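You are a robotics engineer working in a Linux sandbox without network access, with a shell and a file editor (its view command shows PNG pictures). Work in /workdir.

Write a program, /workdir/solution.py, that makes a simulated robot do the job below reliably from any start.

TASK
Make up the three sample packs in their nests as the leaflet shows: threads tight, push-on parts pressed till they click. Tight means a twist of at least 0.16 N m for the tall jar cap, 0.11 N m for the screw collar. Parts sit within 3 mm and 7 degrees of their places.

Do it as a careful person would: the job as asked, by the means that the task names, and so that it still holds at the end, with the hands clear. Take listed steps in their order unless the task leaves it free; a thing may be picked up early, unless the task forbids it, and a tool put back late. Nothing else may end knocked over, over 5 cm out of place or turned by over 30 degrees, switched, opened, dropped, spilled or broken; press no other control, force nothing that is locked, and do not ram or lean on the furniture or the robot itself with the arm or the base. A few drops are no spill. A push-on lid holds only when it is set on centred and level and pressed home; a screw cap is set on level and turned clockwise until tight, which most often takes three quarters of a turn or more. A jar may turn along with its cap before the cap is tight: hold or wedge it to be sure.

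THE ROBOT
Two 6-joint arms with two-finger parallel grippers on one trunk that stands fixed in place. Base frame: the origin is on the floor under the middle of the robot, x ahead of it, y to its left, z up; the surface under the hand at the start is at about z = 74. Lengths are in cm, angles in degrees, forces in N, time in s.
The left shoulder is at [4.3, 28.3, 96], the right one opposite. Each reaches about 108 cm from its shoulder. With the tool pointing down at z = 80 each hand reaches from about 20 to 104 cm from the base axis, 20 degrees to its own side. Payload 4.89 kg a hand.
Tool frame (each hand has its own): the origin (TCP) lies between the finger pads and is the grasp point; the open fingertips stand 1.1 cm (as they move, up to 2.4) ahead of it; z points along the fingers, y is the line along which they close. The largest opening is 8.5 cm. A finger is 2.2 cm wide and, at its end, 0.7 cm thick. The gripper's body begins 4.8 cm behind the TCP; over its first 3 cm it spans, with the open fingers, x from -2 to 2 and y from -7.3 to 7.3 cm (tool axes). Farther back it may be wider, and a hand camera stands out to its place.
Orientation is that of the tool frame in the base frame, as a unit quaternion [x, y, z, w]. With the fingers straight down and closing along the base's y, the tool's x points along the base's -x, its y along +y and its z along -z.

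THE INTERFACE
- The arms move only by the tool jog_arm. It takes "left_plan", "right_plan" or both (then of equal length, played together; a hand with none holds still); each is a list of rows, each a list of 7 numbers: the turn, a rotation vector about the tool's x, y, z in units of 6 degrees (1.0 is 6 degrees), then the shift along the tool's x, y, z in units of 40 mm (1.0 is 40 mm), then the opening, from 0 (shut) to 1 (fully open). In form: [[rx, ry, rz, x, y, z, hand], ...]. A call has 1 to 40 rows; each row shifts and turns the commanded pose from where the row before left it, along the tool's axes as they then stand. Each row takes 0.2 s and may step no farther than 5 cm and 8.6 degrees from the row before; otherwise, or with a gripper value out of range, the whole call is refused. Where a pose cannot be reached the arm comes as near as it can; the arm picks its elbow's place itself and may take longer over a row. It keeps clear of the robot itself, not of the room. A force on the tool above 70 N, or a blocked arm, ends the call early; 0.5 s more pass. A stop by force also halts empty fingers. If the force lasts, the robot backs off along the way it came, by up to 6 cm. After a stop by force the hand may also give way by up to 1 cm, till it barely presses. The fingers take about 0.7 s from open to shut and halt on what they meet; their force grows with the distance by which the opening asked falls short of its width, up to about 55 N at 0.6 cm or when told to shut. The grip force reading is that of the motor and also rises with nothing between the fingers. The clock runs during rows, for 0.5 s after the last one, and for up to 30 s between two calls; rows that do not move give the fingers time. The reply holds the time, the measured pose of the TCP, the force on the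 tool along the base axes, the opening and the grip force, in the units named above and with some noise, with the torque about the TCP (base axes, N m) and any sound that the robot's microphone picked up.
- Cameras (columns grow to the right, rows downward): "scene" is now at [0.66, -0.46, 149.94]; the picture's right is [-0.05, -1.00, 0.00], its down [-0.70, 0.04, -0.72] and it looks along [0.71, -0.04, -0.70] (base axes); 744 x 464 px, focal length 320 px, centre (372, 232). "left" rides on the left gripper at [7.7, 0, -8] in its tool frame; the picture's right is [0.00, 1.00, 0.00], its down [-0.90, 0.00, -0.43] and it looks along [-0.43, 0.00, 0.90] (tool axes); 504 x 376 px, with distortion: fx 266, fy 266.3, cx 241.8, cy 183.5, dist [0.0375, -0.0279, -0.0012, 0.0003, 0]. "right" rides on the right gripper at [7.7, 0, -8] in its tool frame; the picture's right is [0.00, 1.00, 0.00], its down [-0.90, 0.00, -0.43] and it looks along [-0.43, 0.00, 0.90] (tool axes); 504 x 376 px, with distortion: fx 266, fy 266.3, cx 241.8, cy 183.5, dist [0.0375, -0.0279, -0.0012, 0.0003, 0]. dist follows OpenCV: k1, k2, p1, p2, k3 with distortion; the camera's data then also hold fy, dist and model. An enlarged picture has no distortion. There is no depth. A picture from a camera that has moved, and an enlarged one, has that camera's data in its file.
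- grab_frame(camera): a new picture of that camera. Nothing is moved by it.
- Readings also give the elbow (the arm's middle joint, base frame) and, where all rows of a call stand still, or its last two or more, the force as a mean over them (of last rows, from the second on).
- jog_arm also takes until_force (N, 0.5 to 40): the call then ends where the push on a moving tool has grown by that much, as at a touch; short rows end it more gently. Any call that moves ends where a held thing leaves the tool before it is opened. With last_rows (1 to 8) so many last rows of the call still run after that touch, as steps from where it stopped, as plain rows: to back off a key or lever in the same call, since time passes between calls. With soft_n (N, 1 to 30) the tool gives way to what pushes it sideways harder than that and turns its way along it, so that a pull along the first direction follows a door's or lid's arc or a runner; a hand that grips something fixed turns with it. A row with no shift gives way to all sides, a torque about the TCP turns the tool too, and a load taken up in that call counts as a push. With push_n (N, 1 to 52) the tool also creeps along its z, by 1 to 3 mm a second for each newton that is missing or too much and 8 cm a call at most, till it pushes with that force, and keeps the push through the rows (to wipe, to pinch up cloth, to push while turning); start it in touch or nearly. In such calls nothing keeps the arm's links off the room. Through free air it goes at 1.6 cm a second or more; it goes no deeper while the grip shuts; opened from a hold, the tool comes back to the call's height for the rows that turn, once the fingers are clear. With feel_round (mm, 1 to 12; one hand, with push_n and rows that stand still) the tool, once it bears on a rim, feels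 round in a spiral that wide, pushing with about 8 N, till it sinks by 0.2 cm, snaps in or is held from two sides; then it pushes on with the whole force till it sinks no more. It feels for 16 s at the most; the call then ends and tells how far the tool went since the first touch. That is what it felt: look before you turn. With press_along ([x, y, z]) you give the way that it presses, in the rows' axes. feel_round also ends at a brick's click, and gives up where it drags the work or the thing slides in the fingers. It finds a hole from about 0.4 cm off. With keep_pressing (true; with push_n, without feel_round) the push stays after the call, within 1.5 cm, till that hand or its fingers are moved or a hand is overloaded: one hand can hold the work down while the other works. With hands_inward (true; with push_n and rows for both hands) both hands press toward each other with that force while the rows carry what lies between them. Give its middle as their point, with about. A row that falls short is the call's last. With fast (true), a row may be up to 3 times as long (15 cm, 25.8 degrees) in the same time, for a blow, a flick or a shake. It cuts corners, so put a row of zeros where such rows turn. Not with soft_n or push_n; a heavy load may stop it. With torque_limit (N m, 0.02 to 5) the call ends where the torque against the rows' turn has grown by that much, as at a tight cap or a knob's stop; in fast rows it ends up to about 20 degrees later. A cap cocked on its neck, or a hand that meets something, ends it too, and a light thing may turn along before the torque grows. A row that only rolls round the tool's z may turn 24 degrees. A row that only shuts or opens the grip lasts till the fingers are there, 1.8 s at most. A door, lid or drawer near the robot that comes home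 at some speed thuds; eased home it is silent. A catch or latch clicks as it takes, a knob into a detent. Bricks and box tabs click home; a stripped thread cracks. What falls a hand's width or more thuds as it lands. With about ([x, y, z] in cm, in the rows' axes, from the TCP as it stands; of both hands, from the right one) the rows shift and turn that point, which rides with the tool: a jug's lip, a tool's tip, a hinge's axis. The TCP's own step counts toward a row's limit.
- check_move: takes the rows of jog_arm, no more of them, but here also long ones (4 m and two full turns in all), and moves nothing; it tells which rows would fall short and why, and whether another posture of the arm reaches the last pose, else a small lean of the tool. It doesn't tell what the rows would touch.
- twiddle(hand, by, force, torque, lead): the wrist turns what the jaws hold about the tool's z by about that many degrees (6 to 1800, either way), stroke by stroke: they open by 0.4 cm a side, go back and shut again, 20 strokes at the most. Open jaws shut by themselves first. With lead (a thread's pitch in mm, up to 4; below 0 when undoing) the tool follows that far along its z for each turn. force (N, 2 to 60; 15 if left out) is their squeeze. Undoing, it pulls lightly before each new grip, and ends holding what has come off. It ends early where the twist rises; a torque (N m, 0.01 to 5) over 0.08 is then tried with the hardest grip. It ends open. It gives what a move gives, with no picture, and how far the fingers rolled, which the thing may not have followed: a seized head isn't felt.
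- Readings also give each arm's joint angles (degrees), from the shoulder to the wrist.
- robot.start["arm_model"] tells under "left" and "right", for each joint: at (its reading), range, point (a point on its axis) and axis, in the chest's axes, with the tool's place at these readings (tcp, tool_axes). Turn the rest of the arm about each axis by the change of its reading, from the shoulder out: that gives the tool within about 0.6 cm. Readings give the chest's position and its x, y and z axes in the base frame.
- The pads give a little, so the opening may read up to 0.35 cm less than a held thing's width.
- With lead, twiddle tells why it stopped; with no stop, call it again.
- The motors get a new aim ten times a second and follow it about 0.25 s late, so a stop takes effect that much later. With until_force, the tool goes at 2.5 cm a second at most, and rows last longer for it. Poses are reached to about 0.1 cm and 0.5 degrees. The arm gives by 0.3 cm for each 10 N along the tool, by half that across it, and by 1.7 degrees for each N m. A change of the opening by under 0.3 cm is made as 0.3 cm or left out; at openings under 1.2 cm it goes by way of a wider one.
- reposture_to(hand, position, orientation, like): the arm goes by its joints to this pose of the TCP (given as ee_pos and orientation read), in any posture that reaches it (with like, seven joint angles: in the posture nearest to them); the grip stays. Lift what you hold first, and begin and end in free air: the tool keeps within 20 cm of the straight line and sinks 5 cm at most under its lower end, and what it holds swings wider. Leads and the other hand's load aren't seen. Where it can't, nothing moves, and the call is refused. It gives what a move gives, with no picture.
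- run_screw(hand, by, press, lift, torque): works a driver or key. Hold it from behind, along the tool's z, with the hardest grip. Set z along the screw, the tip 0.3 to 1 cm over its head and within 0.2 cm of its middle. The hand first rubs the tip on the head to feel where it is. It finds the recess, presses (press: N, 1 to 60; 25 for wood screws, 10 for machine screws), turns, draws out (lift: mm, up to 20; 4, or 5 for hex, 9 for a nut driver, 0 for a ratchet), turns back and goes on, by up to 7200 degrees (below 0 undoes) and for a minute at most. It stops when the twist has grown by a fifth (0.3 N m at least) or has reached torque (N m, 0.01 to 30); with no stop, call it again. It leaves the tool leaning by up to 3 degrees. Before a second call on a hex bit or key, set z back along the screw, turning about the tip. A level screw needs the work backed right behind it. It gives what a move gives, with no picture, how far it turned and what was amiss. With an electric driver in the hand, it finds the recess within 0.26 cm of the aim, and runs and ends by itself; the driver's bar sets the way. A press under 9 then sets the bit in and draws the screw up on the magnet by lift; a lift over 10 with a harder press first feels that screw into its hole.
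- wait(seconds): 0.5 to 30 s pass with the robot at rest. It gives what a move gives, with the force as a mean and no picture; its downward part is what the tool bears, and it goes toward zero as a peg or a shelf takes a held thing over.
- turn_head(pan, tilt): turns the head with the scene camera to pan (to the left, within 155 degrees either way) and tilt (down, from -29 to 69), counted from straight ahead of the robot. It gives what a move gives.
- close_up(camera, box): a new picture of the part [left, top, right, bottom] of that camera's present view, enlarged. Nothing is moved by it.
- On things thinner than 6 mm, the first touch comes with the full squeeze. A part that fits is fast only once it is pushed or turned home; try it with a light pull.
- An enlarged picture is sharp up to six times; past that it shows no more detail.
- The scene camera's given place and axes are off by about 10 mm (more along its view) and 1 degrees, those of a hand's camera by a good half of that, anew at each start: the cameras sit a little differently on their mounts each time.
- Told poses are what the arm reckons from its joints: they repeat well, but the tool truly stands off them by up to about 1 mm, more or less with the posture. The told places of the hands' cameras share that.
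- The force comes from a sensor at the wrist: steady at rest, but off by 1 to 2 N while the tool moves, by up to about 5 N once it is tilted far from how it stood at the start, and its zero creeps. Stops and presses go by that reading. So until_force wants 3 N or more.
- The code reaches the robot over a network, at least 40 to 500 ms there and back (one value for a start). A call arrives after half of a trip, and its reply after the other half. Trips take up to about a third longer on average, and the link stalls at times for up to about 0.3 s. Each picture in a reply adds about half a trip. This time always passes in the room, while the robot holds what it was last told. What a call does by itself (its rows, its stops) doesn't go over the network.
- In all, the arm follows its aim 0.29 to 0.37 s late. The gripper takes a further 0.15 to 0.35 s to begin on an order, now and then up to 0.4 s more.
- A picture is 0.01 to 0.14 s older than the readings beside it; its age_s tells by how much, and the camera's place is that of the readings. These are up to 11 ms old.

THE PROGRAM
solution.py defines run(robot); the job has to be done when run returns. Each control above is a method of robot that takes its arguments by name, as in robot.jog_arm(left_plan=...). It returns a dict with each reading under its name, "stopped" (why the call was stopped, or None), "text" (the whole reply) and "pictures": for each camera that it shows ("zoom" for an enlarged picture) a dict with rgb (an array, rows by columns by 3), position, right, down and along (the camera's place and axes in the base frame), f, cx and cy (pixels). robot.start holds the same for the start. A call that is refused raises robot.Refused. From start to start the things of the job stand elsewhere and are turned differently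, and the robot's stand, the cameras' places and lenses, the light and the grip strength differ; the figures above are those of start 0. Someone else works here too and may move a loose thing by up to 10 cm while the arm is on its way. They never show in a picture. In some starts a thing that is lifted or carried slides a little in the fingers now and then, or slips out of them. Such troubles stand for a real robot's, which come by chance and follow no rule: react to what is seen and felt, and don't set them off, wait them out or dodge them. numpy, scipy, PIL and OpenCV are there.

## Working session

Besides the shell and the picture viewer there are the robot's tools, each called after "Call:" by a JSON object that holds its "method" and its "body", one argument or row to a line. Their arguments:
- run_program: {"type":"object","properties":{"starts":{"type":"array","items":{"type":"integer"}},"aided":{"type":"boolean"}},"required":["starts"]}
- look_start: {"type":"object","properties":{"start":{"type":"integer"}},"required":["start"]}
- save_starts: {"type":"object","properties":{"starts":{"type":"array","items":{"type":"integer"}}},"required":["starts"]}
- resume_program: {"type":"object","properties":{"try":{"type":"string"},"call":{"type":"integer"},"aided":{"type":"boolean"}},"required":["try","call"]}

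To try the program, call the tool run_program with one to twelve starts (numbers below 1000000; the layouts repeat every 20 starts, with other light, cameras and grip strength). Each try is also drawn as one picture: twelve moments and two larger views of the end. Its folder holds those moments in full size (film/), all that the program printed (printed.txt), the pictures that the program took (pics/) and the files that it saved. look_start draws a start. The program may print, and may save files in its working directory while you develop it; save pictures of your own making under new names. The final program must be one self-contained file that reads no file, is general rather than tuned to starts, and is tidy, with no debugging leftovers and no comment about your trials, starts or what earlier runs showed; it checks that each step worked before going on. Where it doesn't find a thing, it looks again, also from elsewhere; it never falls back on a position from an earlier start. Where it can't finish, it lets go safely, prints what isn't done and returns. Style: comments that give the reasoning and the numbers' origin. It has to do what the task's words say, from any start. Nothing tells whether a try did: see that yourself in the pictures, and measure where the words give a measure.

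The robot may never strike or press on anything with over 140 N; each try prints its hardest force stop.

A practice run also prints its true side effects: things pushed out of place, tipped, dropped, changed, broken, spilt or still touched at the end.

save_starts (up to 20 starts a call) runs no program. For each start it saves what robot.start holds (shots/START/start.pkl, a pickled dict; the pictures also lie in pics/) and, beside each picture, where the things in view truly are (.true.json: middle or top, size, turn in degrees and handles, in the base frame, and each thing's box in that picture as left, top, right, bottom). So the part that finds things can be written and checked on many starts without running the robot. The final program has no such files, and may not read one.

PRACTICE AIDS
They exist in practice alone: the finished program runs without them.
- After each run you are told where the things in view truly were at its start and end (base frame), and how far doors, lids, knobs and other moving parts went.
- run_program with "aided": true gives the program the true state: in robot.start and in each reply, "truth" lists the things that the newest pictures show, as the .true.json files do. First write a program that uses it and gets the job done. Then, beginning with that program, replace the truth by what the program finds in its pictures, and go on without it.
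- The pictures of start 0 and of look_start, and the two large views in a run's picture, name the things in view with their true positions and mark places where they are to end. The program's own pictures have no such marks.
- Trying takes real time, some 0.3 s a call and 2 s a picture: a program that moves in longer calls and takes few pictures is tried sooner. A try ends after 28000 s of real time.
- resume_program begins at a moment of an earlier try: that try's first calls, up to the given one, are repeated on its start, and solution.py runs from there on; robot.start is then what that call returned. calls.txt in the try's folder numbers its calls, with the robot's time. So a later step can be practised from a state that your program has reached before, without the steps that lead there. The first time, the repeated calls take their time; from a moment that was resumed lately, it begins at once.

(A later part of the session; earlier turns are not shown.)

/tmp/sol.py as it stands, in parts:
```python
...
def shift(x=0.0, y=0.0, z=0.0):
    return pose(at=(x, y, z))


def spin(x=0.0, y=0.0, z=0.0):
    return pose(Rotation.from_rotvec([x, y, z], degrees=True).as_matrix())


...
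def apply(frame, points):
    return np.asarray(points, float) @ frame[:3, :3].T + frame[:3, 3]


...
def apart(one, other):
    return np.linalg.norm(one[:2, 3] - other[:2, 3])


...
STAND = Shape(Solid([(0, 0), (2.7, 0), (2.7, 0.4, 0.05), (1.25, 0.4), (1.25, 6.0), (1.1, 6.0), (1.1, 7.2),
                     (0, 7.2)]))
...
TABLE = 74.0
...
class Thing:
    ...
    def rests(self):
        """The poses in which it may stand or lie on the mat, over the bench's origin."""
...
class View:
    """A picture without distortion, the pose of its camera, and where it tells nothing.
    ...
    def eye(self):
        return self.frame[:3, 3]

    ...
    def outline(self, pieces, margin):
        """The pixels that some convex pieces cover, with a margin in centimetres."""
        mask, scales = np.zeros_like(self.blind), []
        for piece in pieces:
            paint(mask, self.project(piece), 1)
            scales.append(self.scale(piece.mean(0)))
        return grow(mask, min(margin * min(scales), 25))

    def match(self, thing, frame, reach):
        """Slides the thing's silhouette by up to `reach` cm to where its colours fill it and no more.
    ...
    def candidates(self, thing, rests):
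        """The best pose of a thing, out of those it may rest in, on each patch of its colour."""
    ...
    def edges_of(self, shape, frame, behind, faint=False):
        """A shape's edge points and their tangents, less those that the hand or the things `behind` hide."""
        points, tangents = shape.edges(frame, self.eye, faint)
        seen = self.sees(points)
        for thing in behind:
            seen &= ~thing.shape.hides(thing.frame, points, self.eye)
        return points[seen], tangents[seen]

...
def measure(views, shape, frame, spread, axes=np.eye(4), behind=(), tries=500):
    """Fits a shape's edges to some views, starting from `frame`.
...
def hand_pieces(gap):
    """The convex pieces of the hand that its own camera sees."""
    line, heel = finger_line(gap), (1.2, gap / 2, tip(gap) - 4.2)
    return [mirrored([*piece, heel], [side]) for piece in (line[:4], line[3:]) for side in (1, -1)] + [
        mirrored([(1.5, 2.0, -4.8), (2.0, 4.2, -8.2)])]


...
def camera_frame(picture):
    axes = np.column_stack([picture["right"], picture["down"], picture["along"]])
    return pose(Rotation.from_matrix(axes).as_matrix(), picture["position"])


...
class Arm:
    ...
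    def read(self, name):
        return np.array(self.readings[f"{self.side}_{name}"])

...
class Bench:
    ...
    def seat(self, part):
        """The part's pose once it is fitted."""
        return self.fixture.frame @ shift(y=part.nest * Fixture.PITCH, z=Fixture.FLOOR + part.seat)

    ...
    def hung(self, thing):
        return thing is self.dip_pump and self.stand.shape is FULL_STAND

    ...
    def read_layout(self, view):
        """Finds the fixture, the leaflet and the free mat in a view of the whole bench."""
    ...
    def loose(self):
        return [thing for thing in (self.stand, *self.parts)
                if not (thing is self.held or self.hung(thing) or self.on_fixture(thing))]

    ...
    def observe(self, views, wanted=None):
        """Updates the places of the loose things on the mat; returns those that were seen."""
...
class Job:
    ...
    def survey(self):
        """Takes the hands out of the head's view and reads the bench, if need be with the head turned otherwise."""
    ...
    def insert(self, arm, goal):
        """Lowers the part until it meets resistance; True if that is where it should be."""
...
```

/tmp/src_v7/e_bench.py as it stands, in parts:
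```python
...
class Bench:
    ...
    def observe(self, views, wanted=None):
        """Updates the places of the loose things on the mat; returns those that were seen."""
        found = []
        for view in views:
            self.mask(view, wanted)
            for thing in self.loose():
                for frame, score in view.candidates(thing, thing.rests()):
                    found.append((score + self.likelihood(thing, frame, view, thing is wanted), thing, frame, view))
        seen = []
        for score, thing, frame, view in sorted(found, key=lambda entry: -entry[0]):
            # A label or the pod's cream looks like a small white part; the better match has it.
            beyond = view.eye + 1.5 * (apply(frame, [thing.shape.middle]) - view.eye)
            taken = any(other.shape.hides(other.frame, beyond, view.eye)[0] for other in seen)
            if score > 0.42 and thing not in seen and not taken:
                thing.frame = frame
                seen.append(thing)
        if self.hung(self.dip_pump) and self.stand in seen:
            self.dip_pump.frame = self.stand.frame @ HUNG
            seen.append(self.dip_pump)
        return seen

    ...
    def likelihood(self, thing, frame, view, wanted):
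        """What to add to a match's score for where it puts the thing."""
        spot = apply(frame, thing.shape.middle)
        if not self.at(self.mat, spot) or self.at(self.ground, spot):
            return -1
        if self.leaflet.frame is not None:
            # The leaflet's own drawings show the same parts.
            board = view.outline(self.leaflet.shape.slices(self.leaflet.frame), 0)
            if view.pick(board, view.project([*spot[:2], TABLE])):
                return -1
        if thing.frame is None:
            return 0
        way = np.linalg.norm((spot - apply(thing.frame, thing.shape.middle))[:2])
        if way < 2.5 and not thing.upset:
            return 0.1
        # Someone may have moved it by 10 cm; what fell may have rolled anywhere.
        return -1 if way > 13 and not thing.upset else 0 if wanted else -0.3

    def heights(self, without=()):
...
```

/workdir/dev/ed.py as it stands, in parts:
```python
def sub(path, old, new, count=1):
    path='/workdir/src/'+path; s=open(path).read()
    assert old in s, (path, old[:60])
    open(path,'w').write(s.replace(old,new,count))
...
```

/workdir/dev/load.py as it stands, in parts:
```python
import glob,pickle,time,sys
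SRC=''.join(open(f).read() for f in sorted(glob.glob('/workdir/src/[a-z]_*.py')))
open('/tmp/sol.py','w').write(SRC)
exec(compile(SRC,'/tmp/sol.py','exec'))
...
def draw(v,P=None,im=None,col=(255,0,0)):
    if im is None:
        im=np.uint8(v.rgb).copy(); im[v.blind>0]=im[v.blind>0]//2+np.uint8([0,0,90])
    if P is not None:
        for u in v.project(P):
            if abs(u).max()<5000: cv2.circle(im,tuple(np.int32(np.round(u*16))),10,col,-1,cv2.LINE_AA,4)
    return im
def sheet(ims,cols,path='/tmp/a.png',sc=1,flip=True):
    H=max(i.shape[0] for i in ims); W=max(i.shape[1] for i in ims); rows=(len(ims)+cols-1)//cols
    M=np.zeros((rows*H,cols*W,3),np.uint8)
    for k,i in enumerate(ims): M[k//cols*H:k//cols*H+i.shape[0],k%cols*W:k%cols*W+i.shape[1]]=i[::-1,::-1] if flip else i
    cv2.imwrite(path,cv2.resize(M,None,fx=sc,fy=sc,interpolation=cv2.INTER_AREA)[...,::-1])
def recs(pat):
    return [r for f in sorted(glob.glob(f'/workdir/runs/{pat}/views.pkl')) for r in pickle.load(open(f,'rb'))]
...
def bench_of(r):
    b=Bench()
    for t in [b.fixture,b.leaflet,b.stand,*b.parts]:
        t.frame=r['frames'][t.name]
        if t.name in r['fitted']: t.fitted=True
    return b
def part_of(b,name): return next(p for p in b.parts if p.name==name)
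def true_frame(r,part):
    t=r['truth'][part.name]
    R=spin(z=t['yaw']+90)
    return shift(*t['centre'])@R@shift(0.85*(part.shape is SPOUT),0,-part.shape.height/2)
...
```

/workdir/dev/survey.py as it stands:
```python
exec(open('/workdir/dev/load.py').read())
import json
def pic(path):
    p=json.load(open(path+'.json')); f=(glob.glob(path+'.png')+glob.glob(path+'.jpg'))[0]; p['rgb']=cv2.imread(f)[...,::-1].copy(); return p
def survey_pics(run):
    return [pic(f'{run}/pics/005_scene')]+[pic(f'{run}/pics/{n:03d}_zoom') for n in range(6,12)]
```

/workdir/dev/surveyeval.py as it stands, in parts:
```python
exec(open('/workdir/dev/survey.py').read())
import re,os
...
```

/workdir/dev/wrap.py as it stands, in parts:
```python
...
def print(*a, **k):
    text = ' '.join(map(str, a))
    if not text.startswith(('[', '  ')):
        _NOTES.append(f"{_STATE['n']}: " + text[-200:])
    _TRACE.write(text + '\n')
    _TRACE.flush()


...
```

```bash
cd /workdir; cat > dev/rounddata.py <<'E'
exec(open('/workdir/dev/load.py').read())
import json,os
from multiprocessing import Pool
def one(rp):
    out=[]
    run=os.path.dirname(rp)
    try: R=pickle.load(open(rp,'rb'))
    except Exception as e: return []
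    files=[(f,json.load(open(f))) for f in sorted(glob.glob(run+'/pics/*zoom.json'))]
    def file_of(r):
        for f,j in files:
            if np.allclose(j['position'],r['pic']['position'],atol=.011) and abs(j['f']-r['pic']['f'])<.11 and abs(j['cx']-r['pic']['cx'])<.11 and abs(j['age_s']-r['pic']['age_s'])<.002:
                return (glob.glob(f[:-5]+'.png')+glob.glob(f[:-5]+'.jpg')+[None])[0]
    mats={}
    for r in R:
        want=r['callers'][0]=='look_round'
        if r['side'] in mats and not want: continue
        f=file_of(r)
        if not f: continue
        if r['side'] not in mats:
            p=dict(r['pic']); p['rgb']=cv2.imread(f)[...,::-1].copy()
            mats[r['side']]=View(p,np.eye(4)).mat
        if want and r['truth']: out.append(dict(r,file=f,mat=mats[r['side']],run=run))
    return out
if __name__=='__main__':
    with Pool(2) as pool: R=sum(pool.map(one,sorted(glob.glob('/workdir/runs/*/recs.pkl')),1),[])
    pickle.dump(R,open('/tmp/rounds.pkl','wb')); print(len(R))
E
cat > dev/roundshare.py <<'E'
exec(open('/workdir/dev/load.py').read())
import collections
from multiprocessing import Pool
def view_of(r):
    p=dict(r['pic']); p['rgb']=cv2.imread(r['file'])[...,::-1].copy()
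    v=View(p,r['tool']@r['mount'],r['mat']); v.raw=p['rgb']
    v.blind|=v.outline([apply(r['tool'],q) for q in hand_pieces(r['gap'])],0.2)
    return v
NAMES=('sealing disc','airless pump','airless actuator')
def one(r):
    t=r['truth'].get(r['part'])
    if not t or r['part'] not in r['fresh'] or t['tilt']>3 or r['part']=='dip tube pump': return []
    b=bench_of(r); part=part_of(b,r['part']); v=view_of(r); f=true_frame(r,part)
    if abs(f[2,3]-TABLE)>0.3: return []
    f[2,3]=TABLE
    out=[]
    for n in (NAMES if r['part'] in NAMES else [r['part']]):
        o=part_of(b,n); g,score=v.match(o,f,1.5)
        out.append((r['part'],n,score,measure([v],o.shape,g,[0.2,0.2,0.07,0,0,8 if o.period else 0])[1],r['run'],r['n']))
    return out
if __name__=='__main__':
    R=pickle.load(open('/tmp/rounds.pkl','rb'))
    with Pool(2) as pool: O=sum(pool.map(one,R,8),[])
    pickle.dump(O,open('/tmp/roundshare.pkl','wb'))
    g=collections.defaultdict(list)
    for o in O: g[o[:2]].append(o[2:4])
    for k,v in sorted(g.items()):
        v=np.array(v); print('%-18s as %-18s n=%3d'%(*k,len(v)),*['%s %s'%(n,np.round(np.quantile(v[:,i],[0,.05,.5,.95,1]),2)) for i,n in enumerate(('score','share'))])
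E
export OPENBLAS_NUM_THREADS=1; time python3 dev/rounddata.py; time python3 dev/roundshare.py
```

```text
1784
airless actuator   as airless actuator   n= 60 score [0.85 0.87 0.92 0.95 0.97] share [0.87 0.93 1.   1.   1.  ]
airless actuator   as airless pump       n= 60 score [0.45 0.46 0.48 0.5  0.51] share [0.3  0.33 0.4  0.48 0.54]
airless actuator   as sealing disc       n= 60 score [0.34 0.34 0.35 0.37 0.4 ] share [0.2  0.22 0.26 0.33 0.4 ]
airless barrel     as airless barrel     n= 70 score [0.84 0.85 0.93 0.95 0.96] share [0.71 0.75 0.87 0.92 0.95]
airless pump       as airless actuator   n= 83 score [0.   0.1  0.48 0.51 0.61] share [0.   0.   0.61 0.71 0.81]
airless pump       as airless pump       n= 83 score [0.   0.1  0.87 0.89 0.9 ] share [0.   0.   0.83 0.92 0.98]
airless pump       as sealing disc       n= 83 score [0.   0.1  0.63 0.66 0.69] share [0.   0.   0.66 0.74 0.78]
blue overcap       as blue overcap       n= 57 score [0.87 0.9  0.91 0.92 0.92] share [0.75 0.8  0.88 0.96 1.  ]
follower piston    as follower piston    n= 59 score [0.91 0.92 0.93 0.94 0.95] share [0.9  0.93 0.98 1.   1.  ]
refill pod         as refill pod         n= 67 score [0.59 0.65 0.72 0.75 0.78] share [0.96 0.98 0.99 1.   1.  ]
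screw collar       as screw collar       n= 57 score [0.87 0.88 0.9  0.92 0.92] share [0.6  0.7  0.87 0.92 0.96]
sealing disc       as airless actuator   n= 62 score [0.33 0.34 0.35 0.4  0.44] share [0.32 0.39 0.48 0.61 0.68]
sealing disc       as airless pump       n= 62 score [0.41 0.44 0.45 0.59 0.62] share [0.3  0.42 0.55 0.63 0.67]
sealing disc       as sealing disc       n= 62 score [0.77 0.8  0.89 0.94 0.95] share [0.79 0.95 0.99 1.   1.  ]
spout head         as spout head         n= 59 score [0.71 0.75 0.79 0.83 0.85] share [0.66 0.82 0.9  0.99 0.99]
square bottle      as square bottle      n= 71 score [0.83 0.88 0.9  0.92 0.93] share [0.76 0.83 0.9  0.96 0.97]
square jar         as square jar         n= 73 score [0.87 0.9  0.93 0.95 0.95] share [0.92 0.95 0.97 0.99 1.  ]
tall jar cap       as tall jar cap       n= 56 score [0.93 0.94 0.94 0.95 0.96] share [0.74 0.8  0.87 0.92 0.95]
real	0m9.452s
user	0m13.631s
sys	0m1.413s

real	2m5.133s
user	2m32.274s
sys	0m8.619s
```

```bash
cd /workdir; python3 - <<'E'
import pickle,numpy as np
O=pickle.load(open('/tmp/roundshare.pkl','rb'))
v=sorted((round(o[2],2),round(o[3],2),o[4].split('/')[-1],o[5]) for o in O if o[:2]==('airless pump','airless pump'))
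print(v[:30]); print([x[0] for x in v[30:]])
R=pickle.load(open('/tmp/rounds.pkl','rb'))
import collections
print(collections.Counter(r['run'].split('/')[-1][:3] for r in R))
E
cp -r src /tmp/src_before_v8
python3 - <<'E'
import sys; sys.path.insert(0,'/workdir/dev')
exec(open('/workdir/dev/ed.py').read())
sub('e_bench.py','''                for frame, score in view.candidates(thing, thing.rests()):
                    found.append((score + self.likelihood(thing, frame, view, thing is wanted), thing, frame, view))
        seen = []
        for score, thing, frame, view in sorted(found, key=lambda entry: -entry[0]):
''','''                for frame, score in view.candidates(thing, thing.rests()):
                    if score + self.likelihood(thing, frame, view, thing is wanted) > 0.42:
                        # Pale parts fill each other's silhouettes, so their edges count as much.
                        share = measure([view], thing.shape, frame, [0.45, 0.45, 0, 0, 0, 6], tries=300)[1]
                        found.append((score + share, thing, frame, view))
        seen = []
        for _, thing, frame, view in sorted(found, key=lambda entry: -entry[0]):
''')
sub('e_bench.py','''            if score > 0.42 and thing not in seen and not taken:''','''            if thing not in seen and not taken:''')
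sub('e_bench.py','''        # Someone may have moved it by 10 cm; what fell may have rolled anywhere.
        return -1 if way > 13 and not thing.upset else 0 if wanted else -0.3
''','''        # Someone may have moved it by 10 cm, and what fell may have rolled anywhere. Farther off, only
        # a match as good as no other part gives (0.82) shows that two were mixed up from afar.
        return -0.4 if way > 13 and not thing.upset else 0 if wanted else -0.3
''')
E
export OPENBLAS_NUM_THREADS=1; time python3 dev/surveyeval.py 2
```

```text
[(0.0, 0.0, '025_start40', 255), (0.1, 0.0, '029_start62', 491), (0.1, 0.0, '029_start62', 502), (0.1, 0.0, '029_start62', 512), (0.1, 0.0, '029_start62', 520), (0.1, 0.0, '029_start62', 522), (0.1, 0.0, '029_start62', 524), (0.1, 0.0, '029_start62', 532), (0.1, 0.0, '029_start62', 534), (0.1, 0.0, '029_start62', 537), (0.1, 0.0, '029_start62', 555), (0.1, 0.0, '043_start322', 274), (0.13, 0.0, '029_start62', 545), (0.13, np.float64(0.54), '029_start62', 553), (0.36, np.float64(0.84), '043_start20003', 266), (0.47, np.float64(0.59), '029_start62', 563), (0.7, np.float64(0.84), '021_start17', 255), (0.72, np.float64(0.84), '024_start20', 357), (0.79, np.float64(0.98), '043_start330', 253), (0.82, np.float64(0.82), '045_start60010', 294), (0.83, np.float64(0.89), '022_start0', 489), (0.84, np.float64(0.76), '025_start59', 240), (0.85, np.float64(0.82), '043_start36', 256), (0.85, np.float64(0.83), '043_start330', 242), (0.86, np.float64(0.8), '024_start23', 492), (0.86, np.float64(0.83), '024_start23', 545), (0.86, np.float64(0.83), '043_start306', 266), (0.86, np.float64(0.84), '021_start10', 246), (0.86, np.float64(0.86), '025_start44', 345), (0.86, np.float64(0.87), '042_start7509', 262)]
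[0.86, 0.86, 0.87, 0.87, 0.87, 0.87, 0.87, 0.87, 0.87, 0.87, 0.87, 0.87, 0.87, 0.87, 0.88, 0.88, 0.88, 0.88, 0.88, 0.88, 0.88, 0.88, 0.88, 0.88, 0.88, 0.88, 0.88, 0.88, 0.88, 0.88, 0.88, 0.88, 0.88, 0.88, 0.88, 0.89, 0.89, 0.89, 0.89, 0.89, 0.89, 0.89, 0.89, 0.89, 0.89, 0.89, 0.89, 0.89, 0.89, 0.89, 0.89, 0.9, 0.9]
Counter({'024': 518, '029': 352, '022': 260, '045': 165, '043': 119, '025': 114, '021': 110, '042': 58, '030': 49, '034': 31, '023': 4, '028': 4})
140 surveys; mean s 3.37612148232143
035_start10815 ['refill pod off 3']
042_start10815 ['refill pod off 3']
real	6m23.732s
user	9m28.195s
sys	0m14.902s
```

```bash
cd /workdir; cat > dev/roundeval.py <<'E'
"""roundeval.py SRCDIR: replays observe() on the recorded look_round views."""
import sys
_t=open('/workdir/dev/load.py').read().replace('/workdir/src/',sys.argv[1]+'/').replace('/tmp/sol.py','/tmp/sol_%s.py'%sys.argv[1].replace('/','_'))
exec(_t)
import collections
def view_of(r):
    p=dict(r['pic']); p['rgb']=cv2.imread(r['file'])[...,::-1].copy()
    v=View(p,r['tool']@r['mount'],r['mat'])
    v.blind|=v.outline([apply(r['tool'],q) for q in hand_pieces(r['gap'])],0.2)
    return v
exec(open('/workdir/dev/survey.py').read().split('\n',1)[1])
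L={}
def bench(r):
    if r['run'] not in L:
        b=Bench(); P=pic(r['run']+'/pics/005_scene'); b.read_layout(View(P,camera_frame(P))); L[r['run']]=b
    b=bench_of(r); b.mat,b.ground=L[r['run']].mat,L[r['run']].ground
    if b.stand.frame is not None and b.dip_pump.frame is not None and apart(b.stand.frame,b.dip_pump.frame)>1.5: b.stand.shape=STAND
    return b
def where(t,r):
    tt=r['truth'].get(t.name)
    return None if t.frame is None or not tt else np.linalg.norm((apply(t.frame,t.shape.middle)-tt['centre'])[:2])
R=[r for r in pickle.load(open('/tmp/rounds.pkl','rb')) if r['run'].split('/')[-1][:3] in ('045','043','042','025','021','034')]
C=collections.Counter()
for r in R:
    tag=r['run'].split('/')[-1],r['n'],r['part']
    b=bench(r); part=part_of(b,r['part']); t=r['truth'].get(part.name)
    part.upset=bool(t and t['tilt']>10) or part.frame is None
    sought=b.stand if b.hung(part) else part
    before={x.name:where(x,r) for x in b.loose()}
    seen=b.observe([view_of(r)],sought)
    C['views']+=1
    for x in seen:
        e=where(x,r)
        if x.name in before and e is not None:
            if e>2.5: C['wrong']+=1; print('WRONG',tag,x.name,round(e,1),'before',before[x.name] and round(before[x.name],1),flush=True)
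            else: C['right']+=1; C['mended']+=bool(before[x.name] and before[x.name]>3)
    if part not in seen and part.name in r['fresh']: C['missed']+=1; print('missed',tag,flush=True)
    # swapped identities
    if part.name in('sealing disc','airless pump','airless actuator') and part in seen and not part.upset and where(part,r)<2:
        for other in ('sealing disc','airless pump','airless actuator'):
            if other==part.name: continue
            b=bench(r); p,o=part_of(b,part.name),part_of(b,other)
            o.fitted=False; o.frame,p.frame=shift(*part.frame[:3,3]),shift(*part.frame[:3,3]+[0,30*np.sign(-part.frame[1,3]),0])
            s=b.observe([view_of(r)],o)
            fooled=o in s and apart(o.frame,part.frame)<2.5
            C[f'{part.name} sought as {other}: '+('fooled' if fooled else 'caught')]+=1
for k,v in sorted(C.items()): print(k,v)
E
export OPENBLAS_NUM_THREADS=1; (python3 dev/roundeval.py /tmp/src_before_v8 > /tmp/old.txt 2>&1 &) ; time python3 dev/roundeval.py /workdir/src > /tmp/new.txt 2>&1; echo OLD; cat /tmp/old.txt; echo NEW; cat /tmp/new.txt
```

```text
OLD
missed ('025_start40', 255, 'airless pump')
missed ('043_start20003', 266, 'airless pump')
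missed ('043_start322', 274, 'airless pump')
airless actuator sought as airless pump: fooled 44
airless actuator sought as sealing disc: fooled 44
airless pump sought as airless actuator: fooled 45
airless pump sought as sealing disc: fooled 45
mended 27
missed 3
right 1594
sealing disc sought as airless actuator: caught 11
sealing disc sought as airless actuator: fooled 35
sealing disc sought as airless pump: fooled 46
views 597
NEW
missed ('025_start40', 255, 'airless pump')
missed ('043_start20003', 266, 'airless pump')
missed ('043_start322', 274, 'airless pump')
airless actuator sought as airless pump: caught 44
airless actuator sought as sealing disc: caught 44
airless pump sought as airless actuator: caught 42
airless pump sought as airless actuator: fooled 3
airless pump sought as sealing disc: caught 42
airless pump sought as sealing disc: fooled 3
mended 30
missed 3
right 1597
sealing disc sought as airless actuator: caught 43
sealing disc sought as airless actuator: fooled 3
sealing disc sought as airless pump: caught 42
sealing disc sought as airless pump: fooled 4
views 597
real	3m34.866s
user	3m31.374s
sys	0m1.159s
```

```bash
cd /workdir; sed -i "s/in ('045','043','042','025','021','034')\]/in sys.argv[2].split(',')]/" dev/roundeval.py; export OPENBLAS_NUM_THREADS=1; (python3 dev/roundeval.py /tmp/src_before_v8 022,023,024,028,029,030 > /tmp/old.txt 2>&1 &) ; time python3 dev/roundeval.py /workdir/src 022,023,024,028,029,030 > /tmp/new.txt 2>&1; sleep 5; diff /tmp/old.txt /tmp/new.txt; grep -c WRONG /tmp/old.txt /tmp/new.txt
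```

```text
/tmp/old.txt:4
/tmp/new.txt:4
real	2m50.780s
user	2m48.388s
sys	0m0.592s
```

```bash
cd /workdir; sleep 120; pgrep -f roundeval; cat /tmp/old.txt | tail -30; echo; tail -30 /tmp/new.txt
```

```text
missed ('024_start24', 1135, 'airless barrel')
missed ('024_start24', 1137, 'airless barrel')
missed ('024_start24', 1139, 'airless barrel')
missed ('024_start24', 1141, 'airless barrel')
missed ('024_start24', 1143, 'airless barrel')
missed ('024_start24', 1145, 'airless barrel')
missed ('024_start24', 1148, 'airless barrel')
missed ('024_start24', 1150, 'airless barrel')
missed ('024_start24', 1152, 'airless barrel')
missed ('024_start24', 1154, 'airless barrel')
missed ('024_start24', 1156, 'airless barrel')
missed ('024_start24', 1173, 'airless barrel')
missed ('024_start24', 1175, 'airless barrel')
missed ('024_start24', 1177, 'airless barrel')
missed ('024_start24', 1179, 'airless barrel')
missed ('024_start24', 1181, 'airless barrel')
missed ('024_start24', 1183, 'airless barrel')
missed ('024_start24', 1186, 'airless barrel')
missed ('024_start24', 1188, 'airless barrel')
missed ('024_start24', 1190, 'airless barrel')
missed ('024_start24', 1192, 'airless barrel')
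missed ('024_start24', 1194, 'airless barrel')
Traceback (most recent call last):
  File "/workdir/dev/roundeval.py", line 26, in <module>
    b=bench(r); part=part_of(b,r['part']); t=r['truth'].get(part.name)
  File "/workdir/dev/roundeval.py", line 15, in bench
    b=Bench(); P=pic(r['run']+'/pics/005_scene'); b.read_layout(View(P,camera_frame(P))); L[r['run']]=b
                 ~~~^^^^^^^^^^^^^^^^^^^^^^^^^^^^
  File "<string>", line 3, in pic
FileNotFoundError: [Errno 2] No such file or directory: '/workdir/runs/028_start20/pics/005_scene.json'

missed ('024_start24', 1135, 'airless barrel')
missed ('024_start24', 1137, 'airless barrel')
missed ('024_start24', 1139, 'airless barrel')
missed ('024_start24', 1141, 'airless barrel')
missed ('024_start24', 1143, 'airless barrel')
missed ('024_start24', 1145, 'airless barrel')
missed ('024_start24', 1148, 'airless barrel')
missed ('024_start24', 1150, 'airless barrel')
missed ('024_start24', 1152, 'airless barrel')
missed ('024_start24', 1154, 'airless barrel')
missed ('024_start24', 1156, 'airless barrel')
missed ('024_start24', 1173, 'airless barrel')
missed ('024_start24', 1175, 'airless barrel')
missed ('024_start24', 1177, 'airless barrel')
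missed ('024_start24', 1179, 'airless barrel')
missed ('024_start24', 1181, 'airless barrel')
missed ('024_start24', 1183, 'airless barrel')
missed ('024_start24', 1186, 'airless barrel')
missed ('024_start24', 1188, 'airless barrel')
missed ('024_start24', 1190, 'airless barrel')
missed ('024_start24', 1192, 'airless barrel')
missed ('024_start24', 1194, 'airless barrel')
Traceback (most recent call last):
  File "/workdir/dev/roundeval.py", line 26, in <module>
    b=bench(r); part=part_of(b,r['part']); t=r['truth'].get(part.name)
  File "/workdir/dev/roundeval.py", line 15, in bench
    b=Bench(); P=pic(r['run']+'/pics/005_scene'); b.read_layout(View(P,camera_frame(P))); L[r['run']]=b
                 ~~~^^^^^^^^^^^^^^^^^^^^^^^^^^^^
  File "<string>", line 3, in pic
FileNotFoundError: [Errno 2] No such file or directory: '/workdir/runs/028_start20/pics/005_scene.json'
```

```bash
cd /workdir; grep WRONG /tmp/new.txt; grep missed /tmp/new.txt | awk '{print $2,$4,$5}' | sort | uniq -c; export OPENBLAS_NUM_THREADS=1; (python3 dev/roundeval.py /tmp/src_before_v8 029 > /tmp/old.txt 2>&1 &) ; time python3 dev/roundeval.py /workdir/src 029 > /tmp/new.txt 2>&1; sleep 20; diff /tmp/old.txt /tmp/new.txt; grep -v missed\ \( /tmp/new.txt
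```

```text
WRONG ('022_start1', 286, 'refill pod') refill pod 6.2 before None
WRONG ('022_start1', 305, 'refill pod') refill pod 6.8 before None
WRONG ('024_start21', 563, 'blue overcap') blue overcap 9.3 before 4.3
WRONG ('024_start23', 57, 'square jar') square jar 12.4 before 3.5
     44 ('022_start0', 'square jar')
     45 ('022_start1', 'follower piston')
     11 ('022_start1', 'refill pod')
      8 ('022_start3', 'airless barrel')
     49 ('022_start3', 'spout head')
     97 ('024_start20', 'airless barrel')
      1 ('024_start20', 'airless pump')
     97 ('024_start20', 'square jar')
      4 ('024_start21', 'dip tube
      2 ('024_start21', 'refill pod')
     97 ('024_start23', 'airless barrel')
      1 ('024_start23', 'dip tube
      1 ('024_start23', 'follower piston')
      1 ('024_start23', 'spout head')
     93 ('024_start24', 'airless barrel')
51c51
< WRONG ('029_start62', 545, 'airless pump') airless pump 13.5 before None
---
> missed ('029_start62', 545, 'airless pump')
178c178
< missed ('029_start65', 1084, 'airless actuator')
---
> WRONG ('029_start65', 1084, 'airless actuator') airless actuator 40.5 before None
208,212c208,212
< airless actuator sought as airless pump: fooled 5
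< airless actuator sought as sealing disc: fooled 5
< airless pump sought as airless actuator: fooled 7
< airless pump sought as sealing disc: fooled 7
< mended 22
---
> airless actuator sought as airless pump: caught 5
> airless actuator sought as sealing disc: caught 5
> airless pump sought as airless actuator: caught 7
> airless pump sought as sealing disc: caught 7
> mended 26
214,217c214,216
< right 535
< sealing disc sought as airless actuator: caught 1
< sealing disc sought as airless actuator: fooled 6
< sealing disc sought as airless pump: fooled 7
---
> right 539
> sealing disc sought as airless actuator: caught 7
> sealing disc sought as airless pump: caught 7
WRONG ('029_start62', 512, 'airless pump') airless pump 60.8 before None
WRONG ('029_start62', 524, 'airless pump') airless pump 100.5 before None
WRONG ('029_start62', 537, 'airless pump') airless pump 63.7 before None
WRONG ('029_start62', 555, 'airless pump') airless pump 55.7 before None
WRONG ('029_start65', 574, 'airless pump') airless pump 50.4 before None
WRONG ('029_start65', 837, 'airless actuator') airless actuator 23.8 before None
WRONG ('029_start65', 883, 'airless actuator') airless actuator 24.2 before None
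WRONG ('029_start65', 930, 'airless actuator') airless actuator 23.9 before None
WRONG ('029_start65', 977, 'airless actuator') airless actuator 23.9 before None
WRONG ('029_start65', 1023, 'airless actuator') airless actuator 23.8 before None
WRONG ('029_start65', 1070, 'airless actuator') airless actuator 23.8 before None
WRONG ('029_start65', 1084, 'airless actuator') airless actuator 40.5 before None
WRONG ('029_start65', 1117, 'airless actuator') airless actuator 23.8 before None
WRONG ('029_start65', 1163, 'airless actuator') airless actuator 23.9 before None
airless actuator sought as airless pump: caught 5
airless actuator sought as sealing disc: caught 5
airless pump sought as airless actuator: caught 7
airless pump sought as sealing disc: caught 7
mended 26
missed 193
right 539
sealing disc sought as airless actuator: caught 7
sealing disc sought as airless pump: caught 7
views 352
wrong 14
real	1m47.444s
user	1m44.510s
sys	0m0.399s
```

```bash
cd /workdir; sed -n '/def observe(self/,/return seen/p;/def likelihood/,/wanted else/p' src/e_bench.py; dev/mk.sh
```

```text
    def observe(self, views, wanted=None):
        """Updates the places of the loose things on the mat; returns those that were seen."""
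        found = []
        for view in views:
            self.mask(view, wanted)
            for thing in self.loose():
                for frame, score in view.candidates(thing, thing.rests()):
                    if score + self.likelihood(thing, frame, view, thing is wanted) > 0.42:
                        # Pale parts fill each other's silhouettes, so their edges count as much.
                        share = measure([view], thing.shape, frame, [0.45, 0.45, 0, 0, 0, 6], tries=300)[1]
                        found.append((score + share, thing, frame, view))
        seen = []
        for _, thing, frame, view in sorted(found, key=lambda entry: -entry[0]):
            # A label or the pod's cream looks like a small white part; the better match has it.
            beyond = view.eye + 1.5 * (apply(frame, [thing.shape.middle]) - view.eye)
            taken = any(other.shape.hides(other.frame, beyond, view.eye)[0] for other in seen)
            if thing not in seen and not taken:
                thing.frame = frame
                seen.append(thing)
        if self.hung(self.dip_pump) and self.stand in seen:
            self.dip_pump.frame = self.stand.frame @ HUNG
            seen.append(self.dip_pump)
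        return seen
    def likelihood(self, thing, frame, view, wanted):
        """What to add to a match's score for where it puts the thing."""
        spot = apply(frame, thing.shape.middle)
        if not self.at(self.mat, spot) or self.at(self.ground, spot):
            return -1
        if self.leaflet.frame is not None:
            # The leaflet's own drawings show the same parts.
            board = view.outline(self.leaflet.shape.slices(self.leaflet.frame), 0)
            if view.pick(board, view.project([*spot[:2], TABLE])):
                return -1
        if thing.frame is None:
            return 0
        way = np.linalg.norm((spot - apply(thing.frame, thing.shape.middle))[:2])
        if way < 2.5 and not thing.upset:
            return 0.1
        # Someone may have moved it by 10 cm, and what fell may have rolled anywhere. Farther off, only
        # a match as good as no other part gives (0.82) shows that two were mixed up from afar.
        return -0.4 if way > 13 and not thing.upset else 0 if wanted else -0.3
2095 solution.py
```

Call:
{"method": "run_program", "body": {
  "starts": [710638,711157,710843,50002],
  "aided": true
}}

```text
start 710638: the program ran to its end; ended at 776 s after 421 calls; force stops 0; side effects: none; picture: runs/047_start710638/film.png
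truly, at the start (base frame, cm): square jar middle [59.2, 31.4, 76.3], turned 128.0 degrees; refill pod middle [83.9, 3.3, 76.2], turned 152.0 degrees; sealing disc middle [80.2, 27.6, 75.0], turned 136.0 degrees; square bottle middle [48.4, -18.1, 78.0], turned 124.0 degrees; dip tube pump middle [75.1, -25.9, 79.2], turned -116.0 degrees; airless barrel middle [84.5, -7.6, 77.9], turned 63.0 degrees; follower piston middle [61.1, -24.8, 74.8], turned 66.0 degrees; tall jar cap middle [56.9, 14.5, 75.5], turned 12.0 degrees; screw collar middle [86.5, -46.1, 74.9], turned -143.0 degrees; spout head middle [62.2, -33.4, 75.0], turned 165.0 degrees; airless pump middle [93.2, -30.0, 75.8], turned 162.0 degrees; airless actuator middle [87.1, 14.6, 74.8], turned 163.0 degrees; blue overcap middle [87.9, 25.1, 75.5], turned -79.0 degrees; dip tube stand middle [75.1, -25.9, 77.6], turned -116.0 degrees
truly, at the end (base frame, cm): square jar middle [73.5, 4.6, 77.7], turned -92.0 degrees; refill pod middle [73.5, 4.6, 78.2], turned 150.0 degrees; sealing disc middle [73.5, 4.6, 80.7], turned 119.0 degrees; square bottle middle [73.5, -4.0, 79.4], turned -92.0 degrees; airless barrel middle [73.5, -12.6, 79.3], turned -89.0 degrees; tall jar cap middle [73.5, 4.6, 80.7], turned -175.0 degrees; screw collar middle [73.5, -4.0, 83.0], turned -105.0 degrees; spout head middle [72.7, -4.0, 86.0], turned -88.0 degrees; airless pump middle [73.5, -12.6, 84.1], turned 178.0 degrees; airless actuator middle [73.5, -12.6, 85.9], turned 135.0 degrees; blue overcap middle [73.5, -12.6, 85.8], turned -109.0 degrees
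163: trying again: the follower piston has slipped
173: trying again: the follower piston is not where it was
421: all three packs are made up

start 711157: the program ran to its end; ended at 723 s after 380 calls; force stops 0; side effects: none; picture: runs/047_start711157/film.png
truly, at the start (base frame, cm): square jar middle [56.1, 35.8, 76.3], turned 42.0 degrees; refill pod middle [78.1, -5.1, 76.2], turned -91.0 degrees; sealing disc middle [77.6, 24.8, 75.0], turned -73.0 degrees; square bottle middle [47.9, -10.7, 78.0], turned -67.0 degrees; dip tube pump middle [65.4, -33.4, 79.2], turned -121.0 degrees; airless barrel middle [55.5, -50.9, 77.9], turned 31.0 degrees; follower piston middle [57.6, -32.6, 74.8], turned 122.0 degrees; tall jar cap middle [67.2, 22.2, 75.5], turned 157.0 degrees; screw collar middle [60.6, -14.9, 74.9], turned 179.0 degrees; spout head middle [77.8, -14.0, 75.0], turned -86.0 degrees; airless pump middle [87.2, -35.6, 75.8], turned 44.0 degrees; airless actuator middle [43.7, 14.3, 74.8], turned -80.0 degrees; blue overcap middle [84.1, 32.3, 75.5], turned 157.0 degrees; dip tube stand middle [65.4, -33.4, 77.6], turned -121.0 degrees
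truly, at the end (base frame, cm): square jar middle [68.5, 9.6, 77.7], turned -92.0 degrees; refill pod middle [68.5, 9.6, 78.2], turned -78.0 degrees; sealing disc middle [68.6, 9.5, 80.8], turned -88.0 degrees; square bottle middle [68.5, 1.0, 79.4], turned -90.0 degrees; dip tube pump middle [68.6, 1.1, 81.4], turned -94.0 degrees; airless barrel middle [68.5, -7.6, 79.3], turned -90.0 degrees; tall jar cap middle [68.5, 9.6, 80.7], turned -30.0 degrees; screw collar middle [68.5, 1.0, 83.0], turned -158.0 degrees; spout head middle [67.7, 0.9, 86.0], turned -76.0 degrees; airless pump middle [68.5, -7.6, 84.1], turned 58.0 degrees; blue overcap middle [68.5, -7.6, 85.8], turned 126.0 degrees
380: all three packs are made up

start 710843: the program ran to its end; ended at 746 s after 389 calls; force stops 0; side effects: none; picture: runs/047_start710843/film.png
truly, at the start (base frame, cm): square jar middle [87.8, 27.8, 76.3], turned 150.0 degrees; refill pod middle [53.3, -7.5, 76.2], turned 10.0 degrees; sealing disc middle [75.6, 15.4, 75.0], turned -35.0 degrees; square bottle middle [54.8, -35.7, 78.0], turned 40.0 degrees; dip tube pump middle [78.0, -39.9, 79.2], turned -51.0 degrees; airless barrel middle [87.6, -33.1, 77.9], turned 179.0 degrees; follower piston middle [87.7, -55.8, 74.8], turned -163.0 degrees; tall jar cap middle [62.6, 33.6, 75.5], turned -24.0 degrees; screw collar middle [64.5, -8.3, 74.9], turned -172.0 degrees; spout head middle [64.6, -1.9, 75.0], turned 11.0 degrees; airless pump middle [81.0, -48.5, 75.8], turned 60.0 degrees; airless actuator middle [59.4, -5.3, 74.8], turned -73.0 degrees; blue overcap middle [80.9, -12.4, 75.5], turned -177.0 degrees; dip tube stand middle [78.0, -39.9, 77.6], turned -51.0 degrees
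truly, at the end (base frame, cm): square jar middle [73.5, -0.4, 77.7], turned -92.0 degrees; refill pod middle [73.5, -0.4, 78.2], turned 6.0 degrees; sealing disc middle [73.4, -0.4, 80.7], turned -52.0 degrees; square bottle middle [73.5, -9.0, 79.4], turned -92.0 degrees; airless barrel middle [73.5, -17.6, 79.3], turned -91.0 degrees; tall jar cap middle [73.5, -0.4, 80.7], turned 132.0 degrees; screw collar middle [73.5, -9.0, 83.0], turned -164.0 degrees; spout head middle [72.7, -9.0, 86.0], turned -90.0 degrees; airless pump middle [73.5, -17.6, 84.1], turned 77.0 degrees; airless actuator middle [73.5, -17.6, 85.9], turned -88.0 degrees; blue overcap middle [73.5, -17.6, 85.8], turned 168.0 degrees
389: all three packs are made up

start 50002: the program ran to its end; ended at 719 s after 376 calls; force stops 0; side effects: none; picture: runs/047_start50002/film.png
truly, at the start (base frame, cm): square jar middle [52.3, 42.1, 76.3], turned -100.0 degrees; refill pod middle [83.6, 45.2, 76.2], turned 175.0 degrees; sealing disc middle [63.1, 16.7, 75.0], turned 114.0 degrees; square bottle middle [70.5, -15.5, 78.0], turned 174.0 degrees; dip tube pump middle [81.9, -22.9, 79.2], turned -85.0 degrees; airless barrel middle [74.2, -41.8, 77.9], turned -127.0 degrees; follower piston middle [52.2, -5.7, 74.8], turned -21.0 degrees; tall jar cap middle [71.0, 45.7, 75.5], turned 64.0 degrees; screw collar middle [69.8, -35.0, 74.9], turned -115.0 degrees; spout head middle [61.2, -4.5, 75.0], turned 18.0 degrees; airless pump middle [86.2, -33.5, 75.8], turned -3.0 degrees; airless actuator middle [65.8, 32.6, 74.8], turned 79.0 degrees; blue overcap middle [80.8, 57.2, 75.5], turned -36.0 degrees; dip tube stand middle [81.9, -22.9, 77.6], turned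 -85.0 degrees
truly, at the end (base frame, cm): square jar middle [73.5, 14.6, 77.7], turned -92.0 degrees; refill pod middle [73.5, 14.6, 78.2], turned 159.0 degrees; sealing disc middle [73.5, 14.5, 80.8], turned 113.0 degrees; square bottle middle [73.5, 6.0, 79.4], turned -92.0 degrees; dip tube pump middle [73.5, 6.0, 81.4], turned -57.0 degrees; airless barrel middle [73.5, -2.6, 79.3], turned -92.0 degrees; tall jar cap middle [73.5, 14.6, 80.7], turned -138.0 degrees; screw collar middle [73.5, 6.0, 83.0], turned -78.0 degrees; spout head middle [72.7, 6.0, 86.0], turned -89.0 degrees; airless pump middle [73.5, -2.6, 84.1], turned 12.0 degrees; airless actuator middle [73.5, -2.6, 85.9], turned 47.0 degrees; blue overcap middle [73.5, -2.6, 85.8], turned -81.0 degrees
376: all three packs are made up
```

```bash
cd /workdir; sed -n '/=========== spout head/,/=========== airless actuator/p' runs/047_start711157/trace.txt | cut -c1-220; python3 - <<'E'
import pickle
L=pickle.load(open('/workdir/runs/047_start711157/log.pkl','rb'))
last={}
for i,(n,k,r) in enumerate(L):
    if isinstance(r,dict):
        for t in r.get('truth') or []:
            if t['name'] in('spout head','screw collar','square bottle','dip tube pump') and i>240:
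                key=(t['centre'],t['yaw'],t['tilt'])
                if last.get(t['name'])!=key: print(i,n,t['name'],key)
                last[t['name']]=key
E
```

```text
[ 315  592.4] fit =========== spout head
[ 318  603.5]     measure -> share 0.89 moved [-0.02  0.08 -0.  ] [ 0.   -0.    3.92]
[ 318  603.5]     measure -> share 0.90 moved [-0.01  0.08 -0.02] [ 0.   -0.    3.96]
[ 318  603.5]   look_round -> True spout head at [ 77.85 -13.81  74.98] yaw 4 tilt 0 ERR [ 0.05  0.19 -0.02] yaw -0 truetilt 0
[ 318  603.5]   plan -> right final=True pick yaw 4 slant 0 put yaw -0 slant 0 tilt 0 open 3.5 goal [68.36  0.99 85.  ]
[ 320  607.8]     measure -> share 0.92 moved [-0.04 -0.03  0.01] [-0.   0.   0.2]
[ 322  611.3]     jog 5 {'until_force': 8} z 76.9 F [0.5, 0.4, -0.3] Tz 0.02 gap 3.56  
[ 323  612.7]   take -> spout head at [ 77.81 -13.85  74.98] yaw 4 tilt 0 ERR [ 0.01  0.05 -0.02] yaw 0 truetilt 0 gap 1.87 hold [-0.02  0.01  2.92 -0.24  0.22  0.09]
[ 325  615.9]       measure -> share 0.85 moved [-0.    0.02  0.02] [-0.    0.08  0.13]
[ 325  615.9]       measure -> share 0.87 moved [-0.02  0.02  0.03] [0.   0.35 0.15]
[ 325  615.9]     check_hold -> True spout head at [67.57  0.99 88.25] yaw -0 tilt 0 ERR [-0.03  0.19 -0.05] yaw -0 truetilt 0 hold [-0.01  0.03  2.9 ]
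[ 325  615.9]     measure -> share 0.88 moved [0.12 0.15 0.01] [ 0. -0. -0.]
[ 325  615.9]   line_up -> [0.12 0.15 0.  ]
[ 330  623.3]     jog 5 {'until_force': 5} z 88.56 F [-0.1, 1.1, 0.2] Tz 0.01 gap 1.87 stopped in row 5 (right hand): the force on the tool changed by as muc 
[ 330  623.3]   insert -> True left [0.05 0.09 0.66]
[ 331  625.7]     jog 8 {'push_n': 20} z 88.34 F [-3.9, -1.8, 20.5] Tz 0.01 gap 1.87  
[ 332  628.1]     jog 8 {'push_n': 35} z 87.8 F [-7.1, -3.7, 34.8] Tz 0.02 gap 1.87  ['heard: snap']
[ 333  629.2]   press -> 34.8
[ 338  636.5]     measure -> share 0.75 moved [0.07 0.21 0.15] [-0.03 -1.77 -0.06]
[ 338  636.5]   look_at_seat -> True spout head at [67.55  1.21 86.13] yaw -1 tilt 2 ERR [-0.15  0.31  0.13] yaw -15 truetilt 0 off seat [0.21 0.15 1.77 0.39]
[ 338  636.5] fit -> spout head fitted=True
[ 338  636.5] fit =========== airless actuator
241 jog_arm square bottle ([68.5, 1.0, 79.4], -92.0, 0)
241 jog_arm dip tube pump ([68.5, 1.0, 81.4], -94.0, 0)
241 jog_arm screw collar ([68.5, 1.0, 83.0], -161.0, 0)
241 jog_arm spout head ([77.8, -14.0, 75.0], -86.0, 0)
323 jog_arm spout head ([77.8, -13.9, 75.0], -86.0, 0)
324 jog_arm spout head ([67.6, 0.8, 88.3], -90.0, 0)
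326 jog_arm spout head ([67.6, 1.0, 87.4], -90.0, 0)
327 jog_arm spout head ([67.7, 1.1, 87.4], -91.0, 0)
328 jog_arm spout head ([67.7, 1.0, 87.3], -90.0, 1)
329 jog_arm spout head ([67.7, 0.8, 87.4], -76.0, 1)
330 jog_arm square bottle ([68.5, 1.0, 79.4], -90.0, 0)
330 jog_arm dip tube pump ([68.6, 1.1, 81.4], -93.0, 0)
330 jog_arm screw collar ([68.5, 1.0, 83.0], -158.0, 0)
330 jog_arm spout head ([67.7, 0.9, 86.7], -76.0, 1)
331 jog_arm square bottle ([68.6, 1.0, 79.4], -90.0, 0)
331 jog_arm screw collar ([68.6, 1.0, 83.0], -158.0, 0)
331 jog_arm spout head ([67.8, 0.9, 86.4], -76.0, 1)
332 jog_arm dip tube pump ([68.6, 1.1, 81.4], -94.0, 0)
332 jog_arm spout head ([67.8, 0.9, 86.0], -76.0, 0)
333 jog_arm square bottle ([68.5, 1.0, 79.4], -90.0, 0)
333 jog_arm screw collar ([68.5, 1.0, 83.0], -158.0, 0)
333 jog_arm spout head ([67.7, 0.9, 86.0], -76.0, 0)
```

View /workdir/runs/047_start711157/film.png

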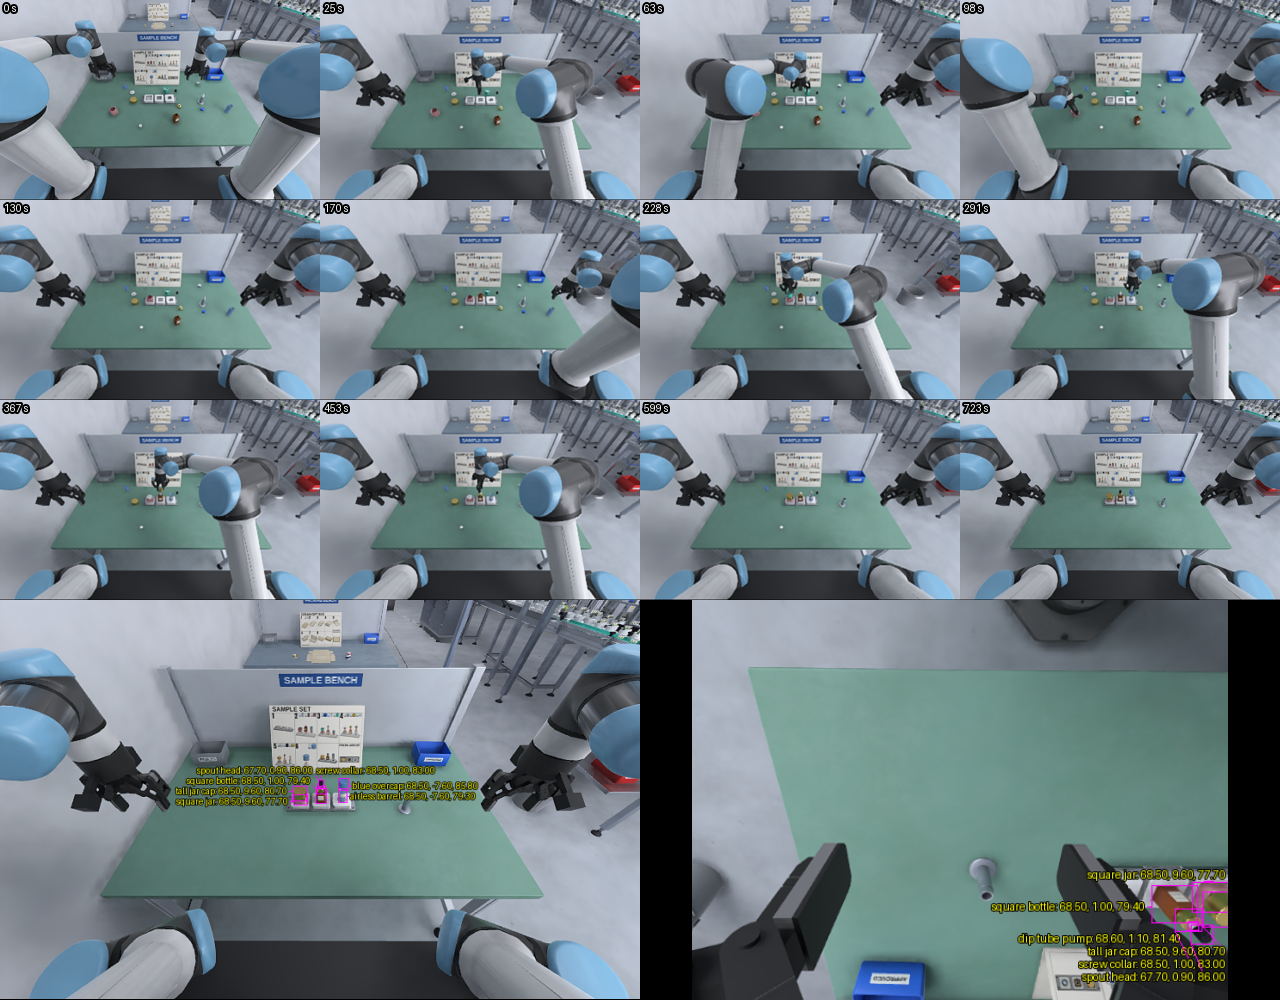

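```bash
cd /workdir; cat > dev/seatdata.py <<'E'
exec(open('/workdir/dev/rounddata.py').read().replace("r['callers'][0]=='look_round'","r['callers'][0]=='look_at_seat'").replace('rounds.pkl','seats.pkl'))
E
export OPENBLAS_NUM_THREADS=1; python3 dev/seatdata.py; cat > /tmp/v.py <<'E'
exec(open('/workdir/dev/roundshare.py').read().split('NAMES=')[0])
R=[r for r in pickle.load(open('/tmp/seats.pkl','rb')) if r['part']=='spout head']
print(len(R),[(r['run'][-9:],r['truth']['spout head']['yaw'],r['truth']['spout head']['tilt']) for r in R if abs(r['truth']['spout head']['yaw']+90)>2.5])
ims=[]
for r in R:
    if '047' in r['run']:
        v=view_of(r); b=bench_of(r); p=part_of(b,'spout head')
        ims.append(v.raw.copy())
        if '711157' in r['run']:
            ims.append(draw(v,v.edges_of(p.shape,b.seat(p),[])[0]))
            ims.append(draw(v,v.edges_of(p.shape,b.seat(p)@spin(z=14),[])[0]))
sheet(ims,3,sc=0.8)
E
python3 /tmp/v.py
```

```text
884
62 [('1_start18', -87.0, 0), ('4_start24', 74.0, 90), ('4_start24', 74.0, 90), ('9_start65', 88.0, 0), ('9_start65', 88.0, 0), ('9_start67', -29.0, 90), ('9_start67', -29.0, 90), ('art711157', -76.0, 0)]
```

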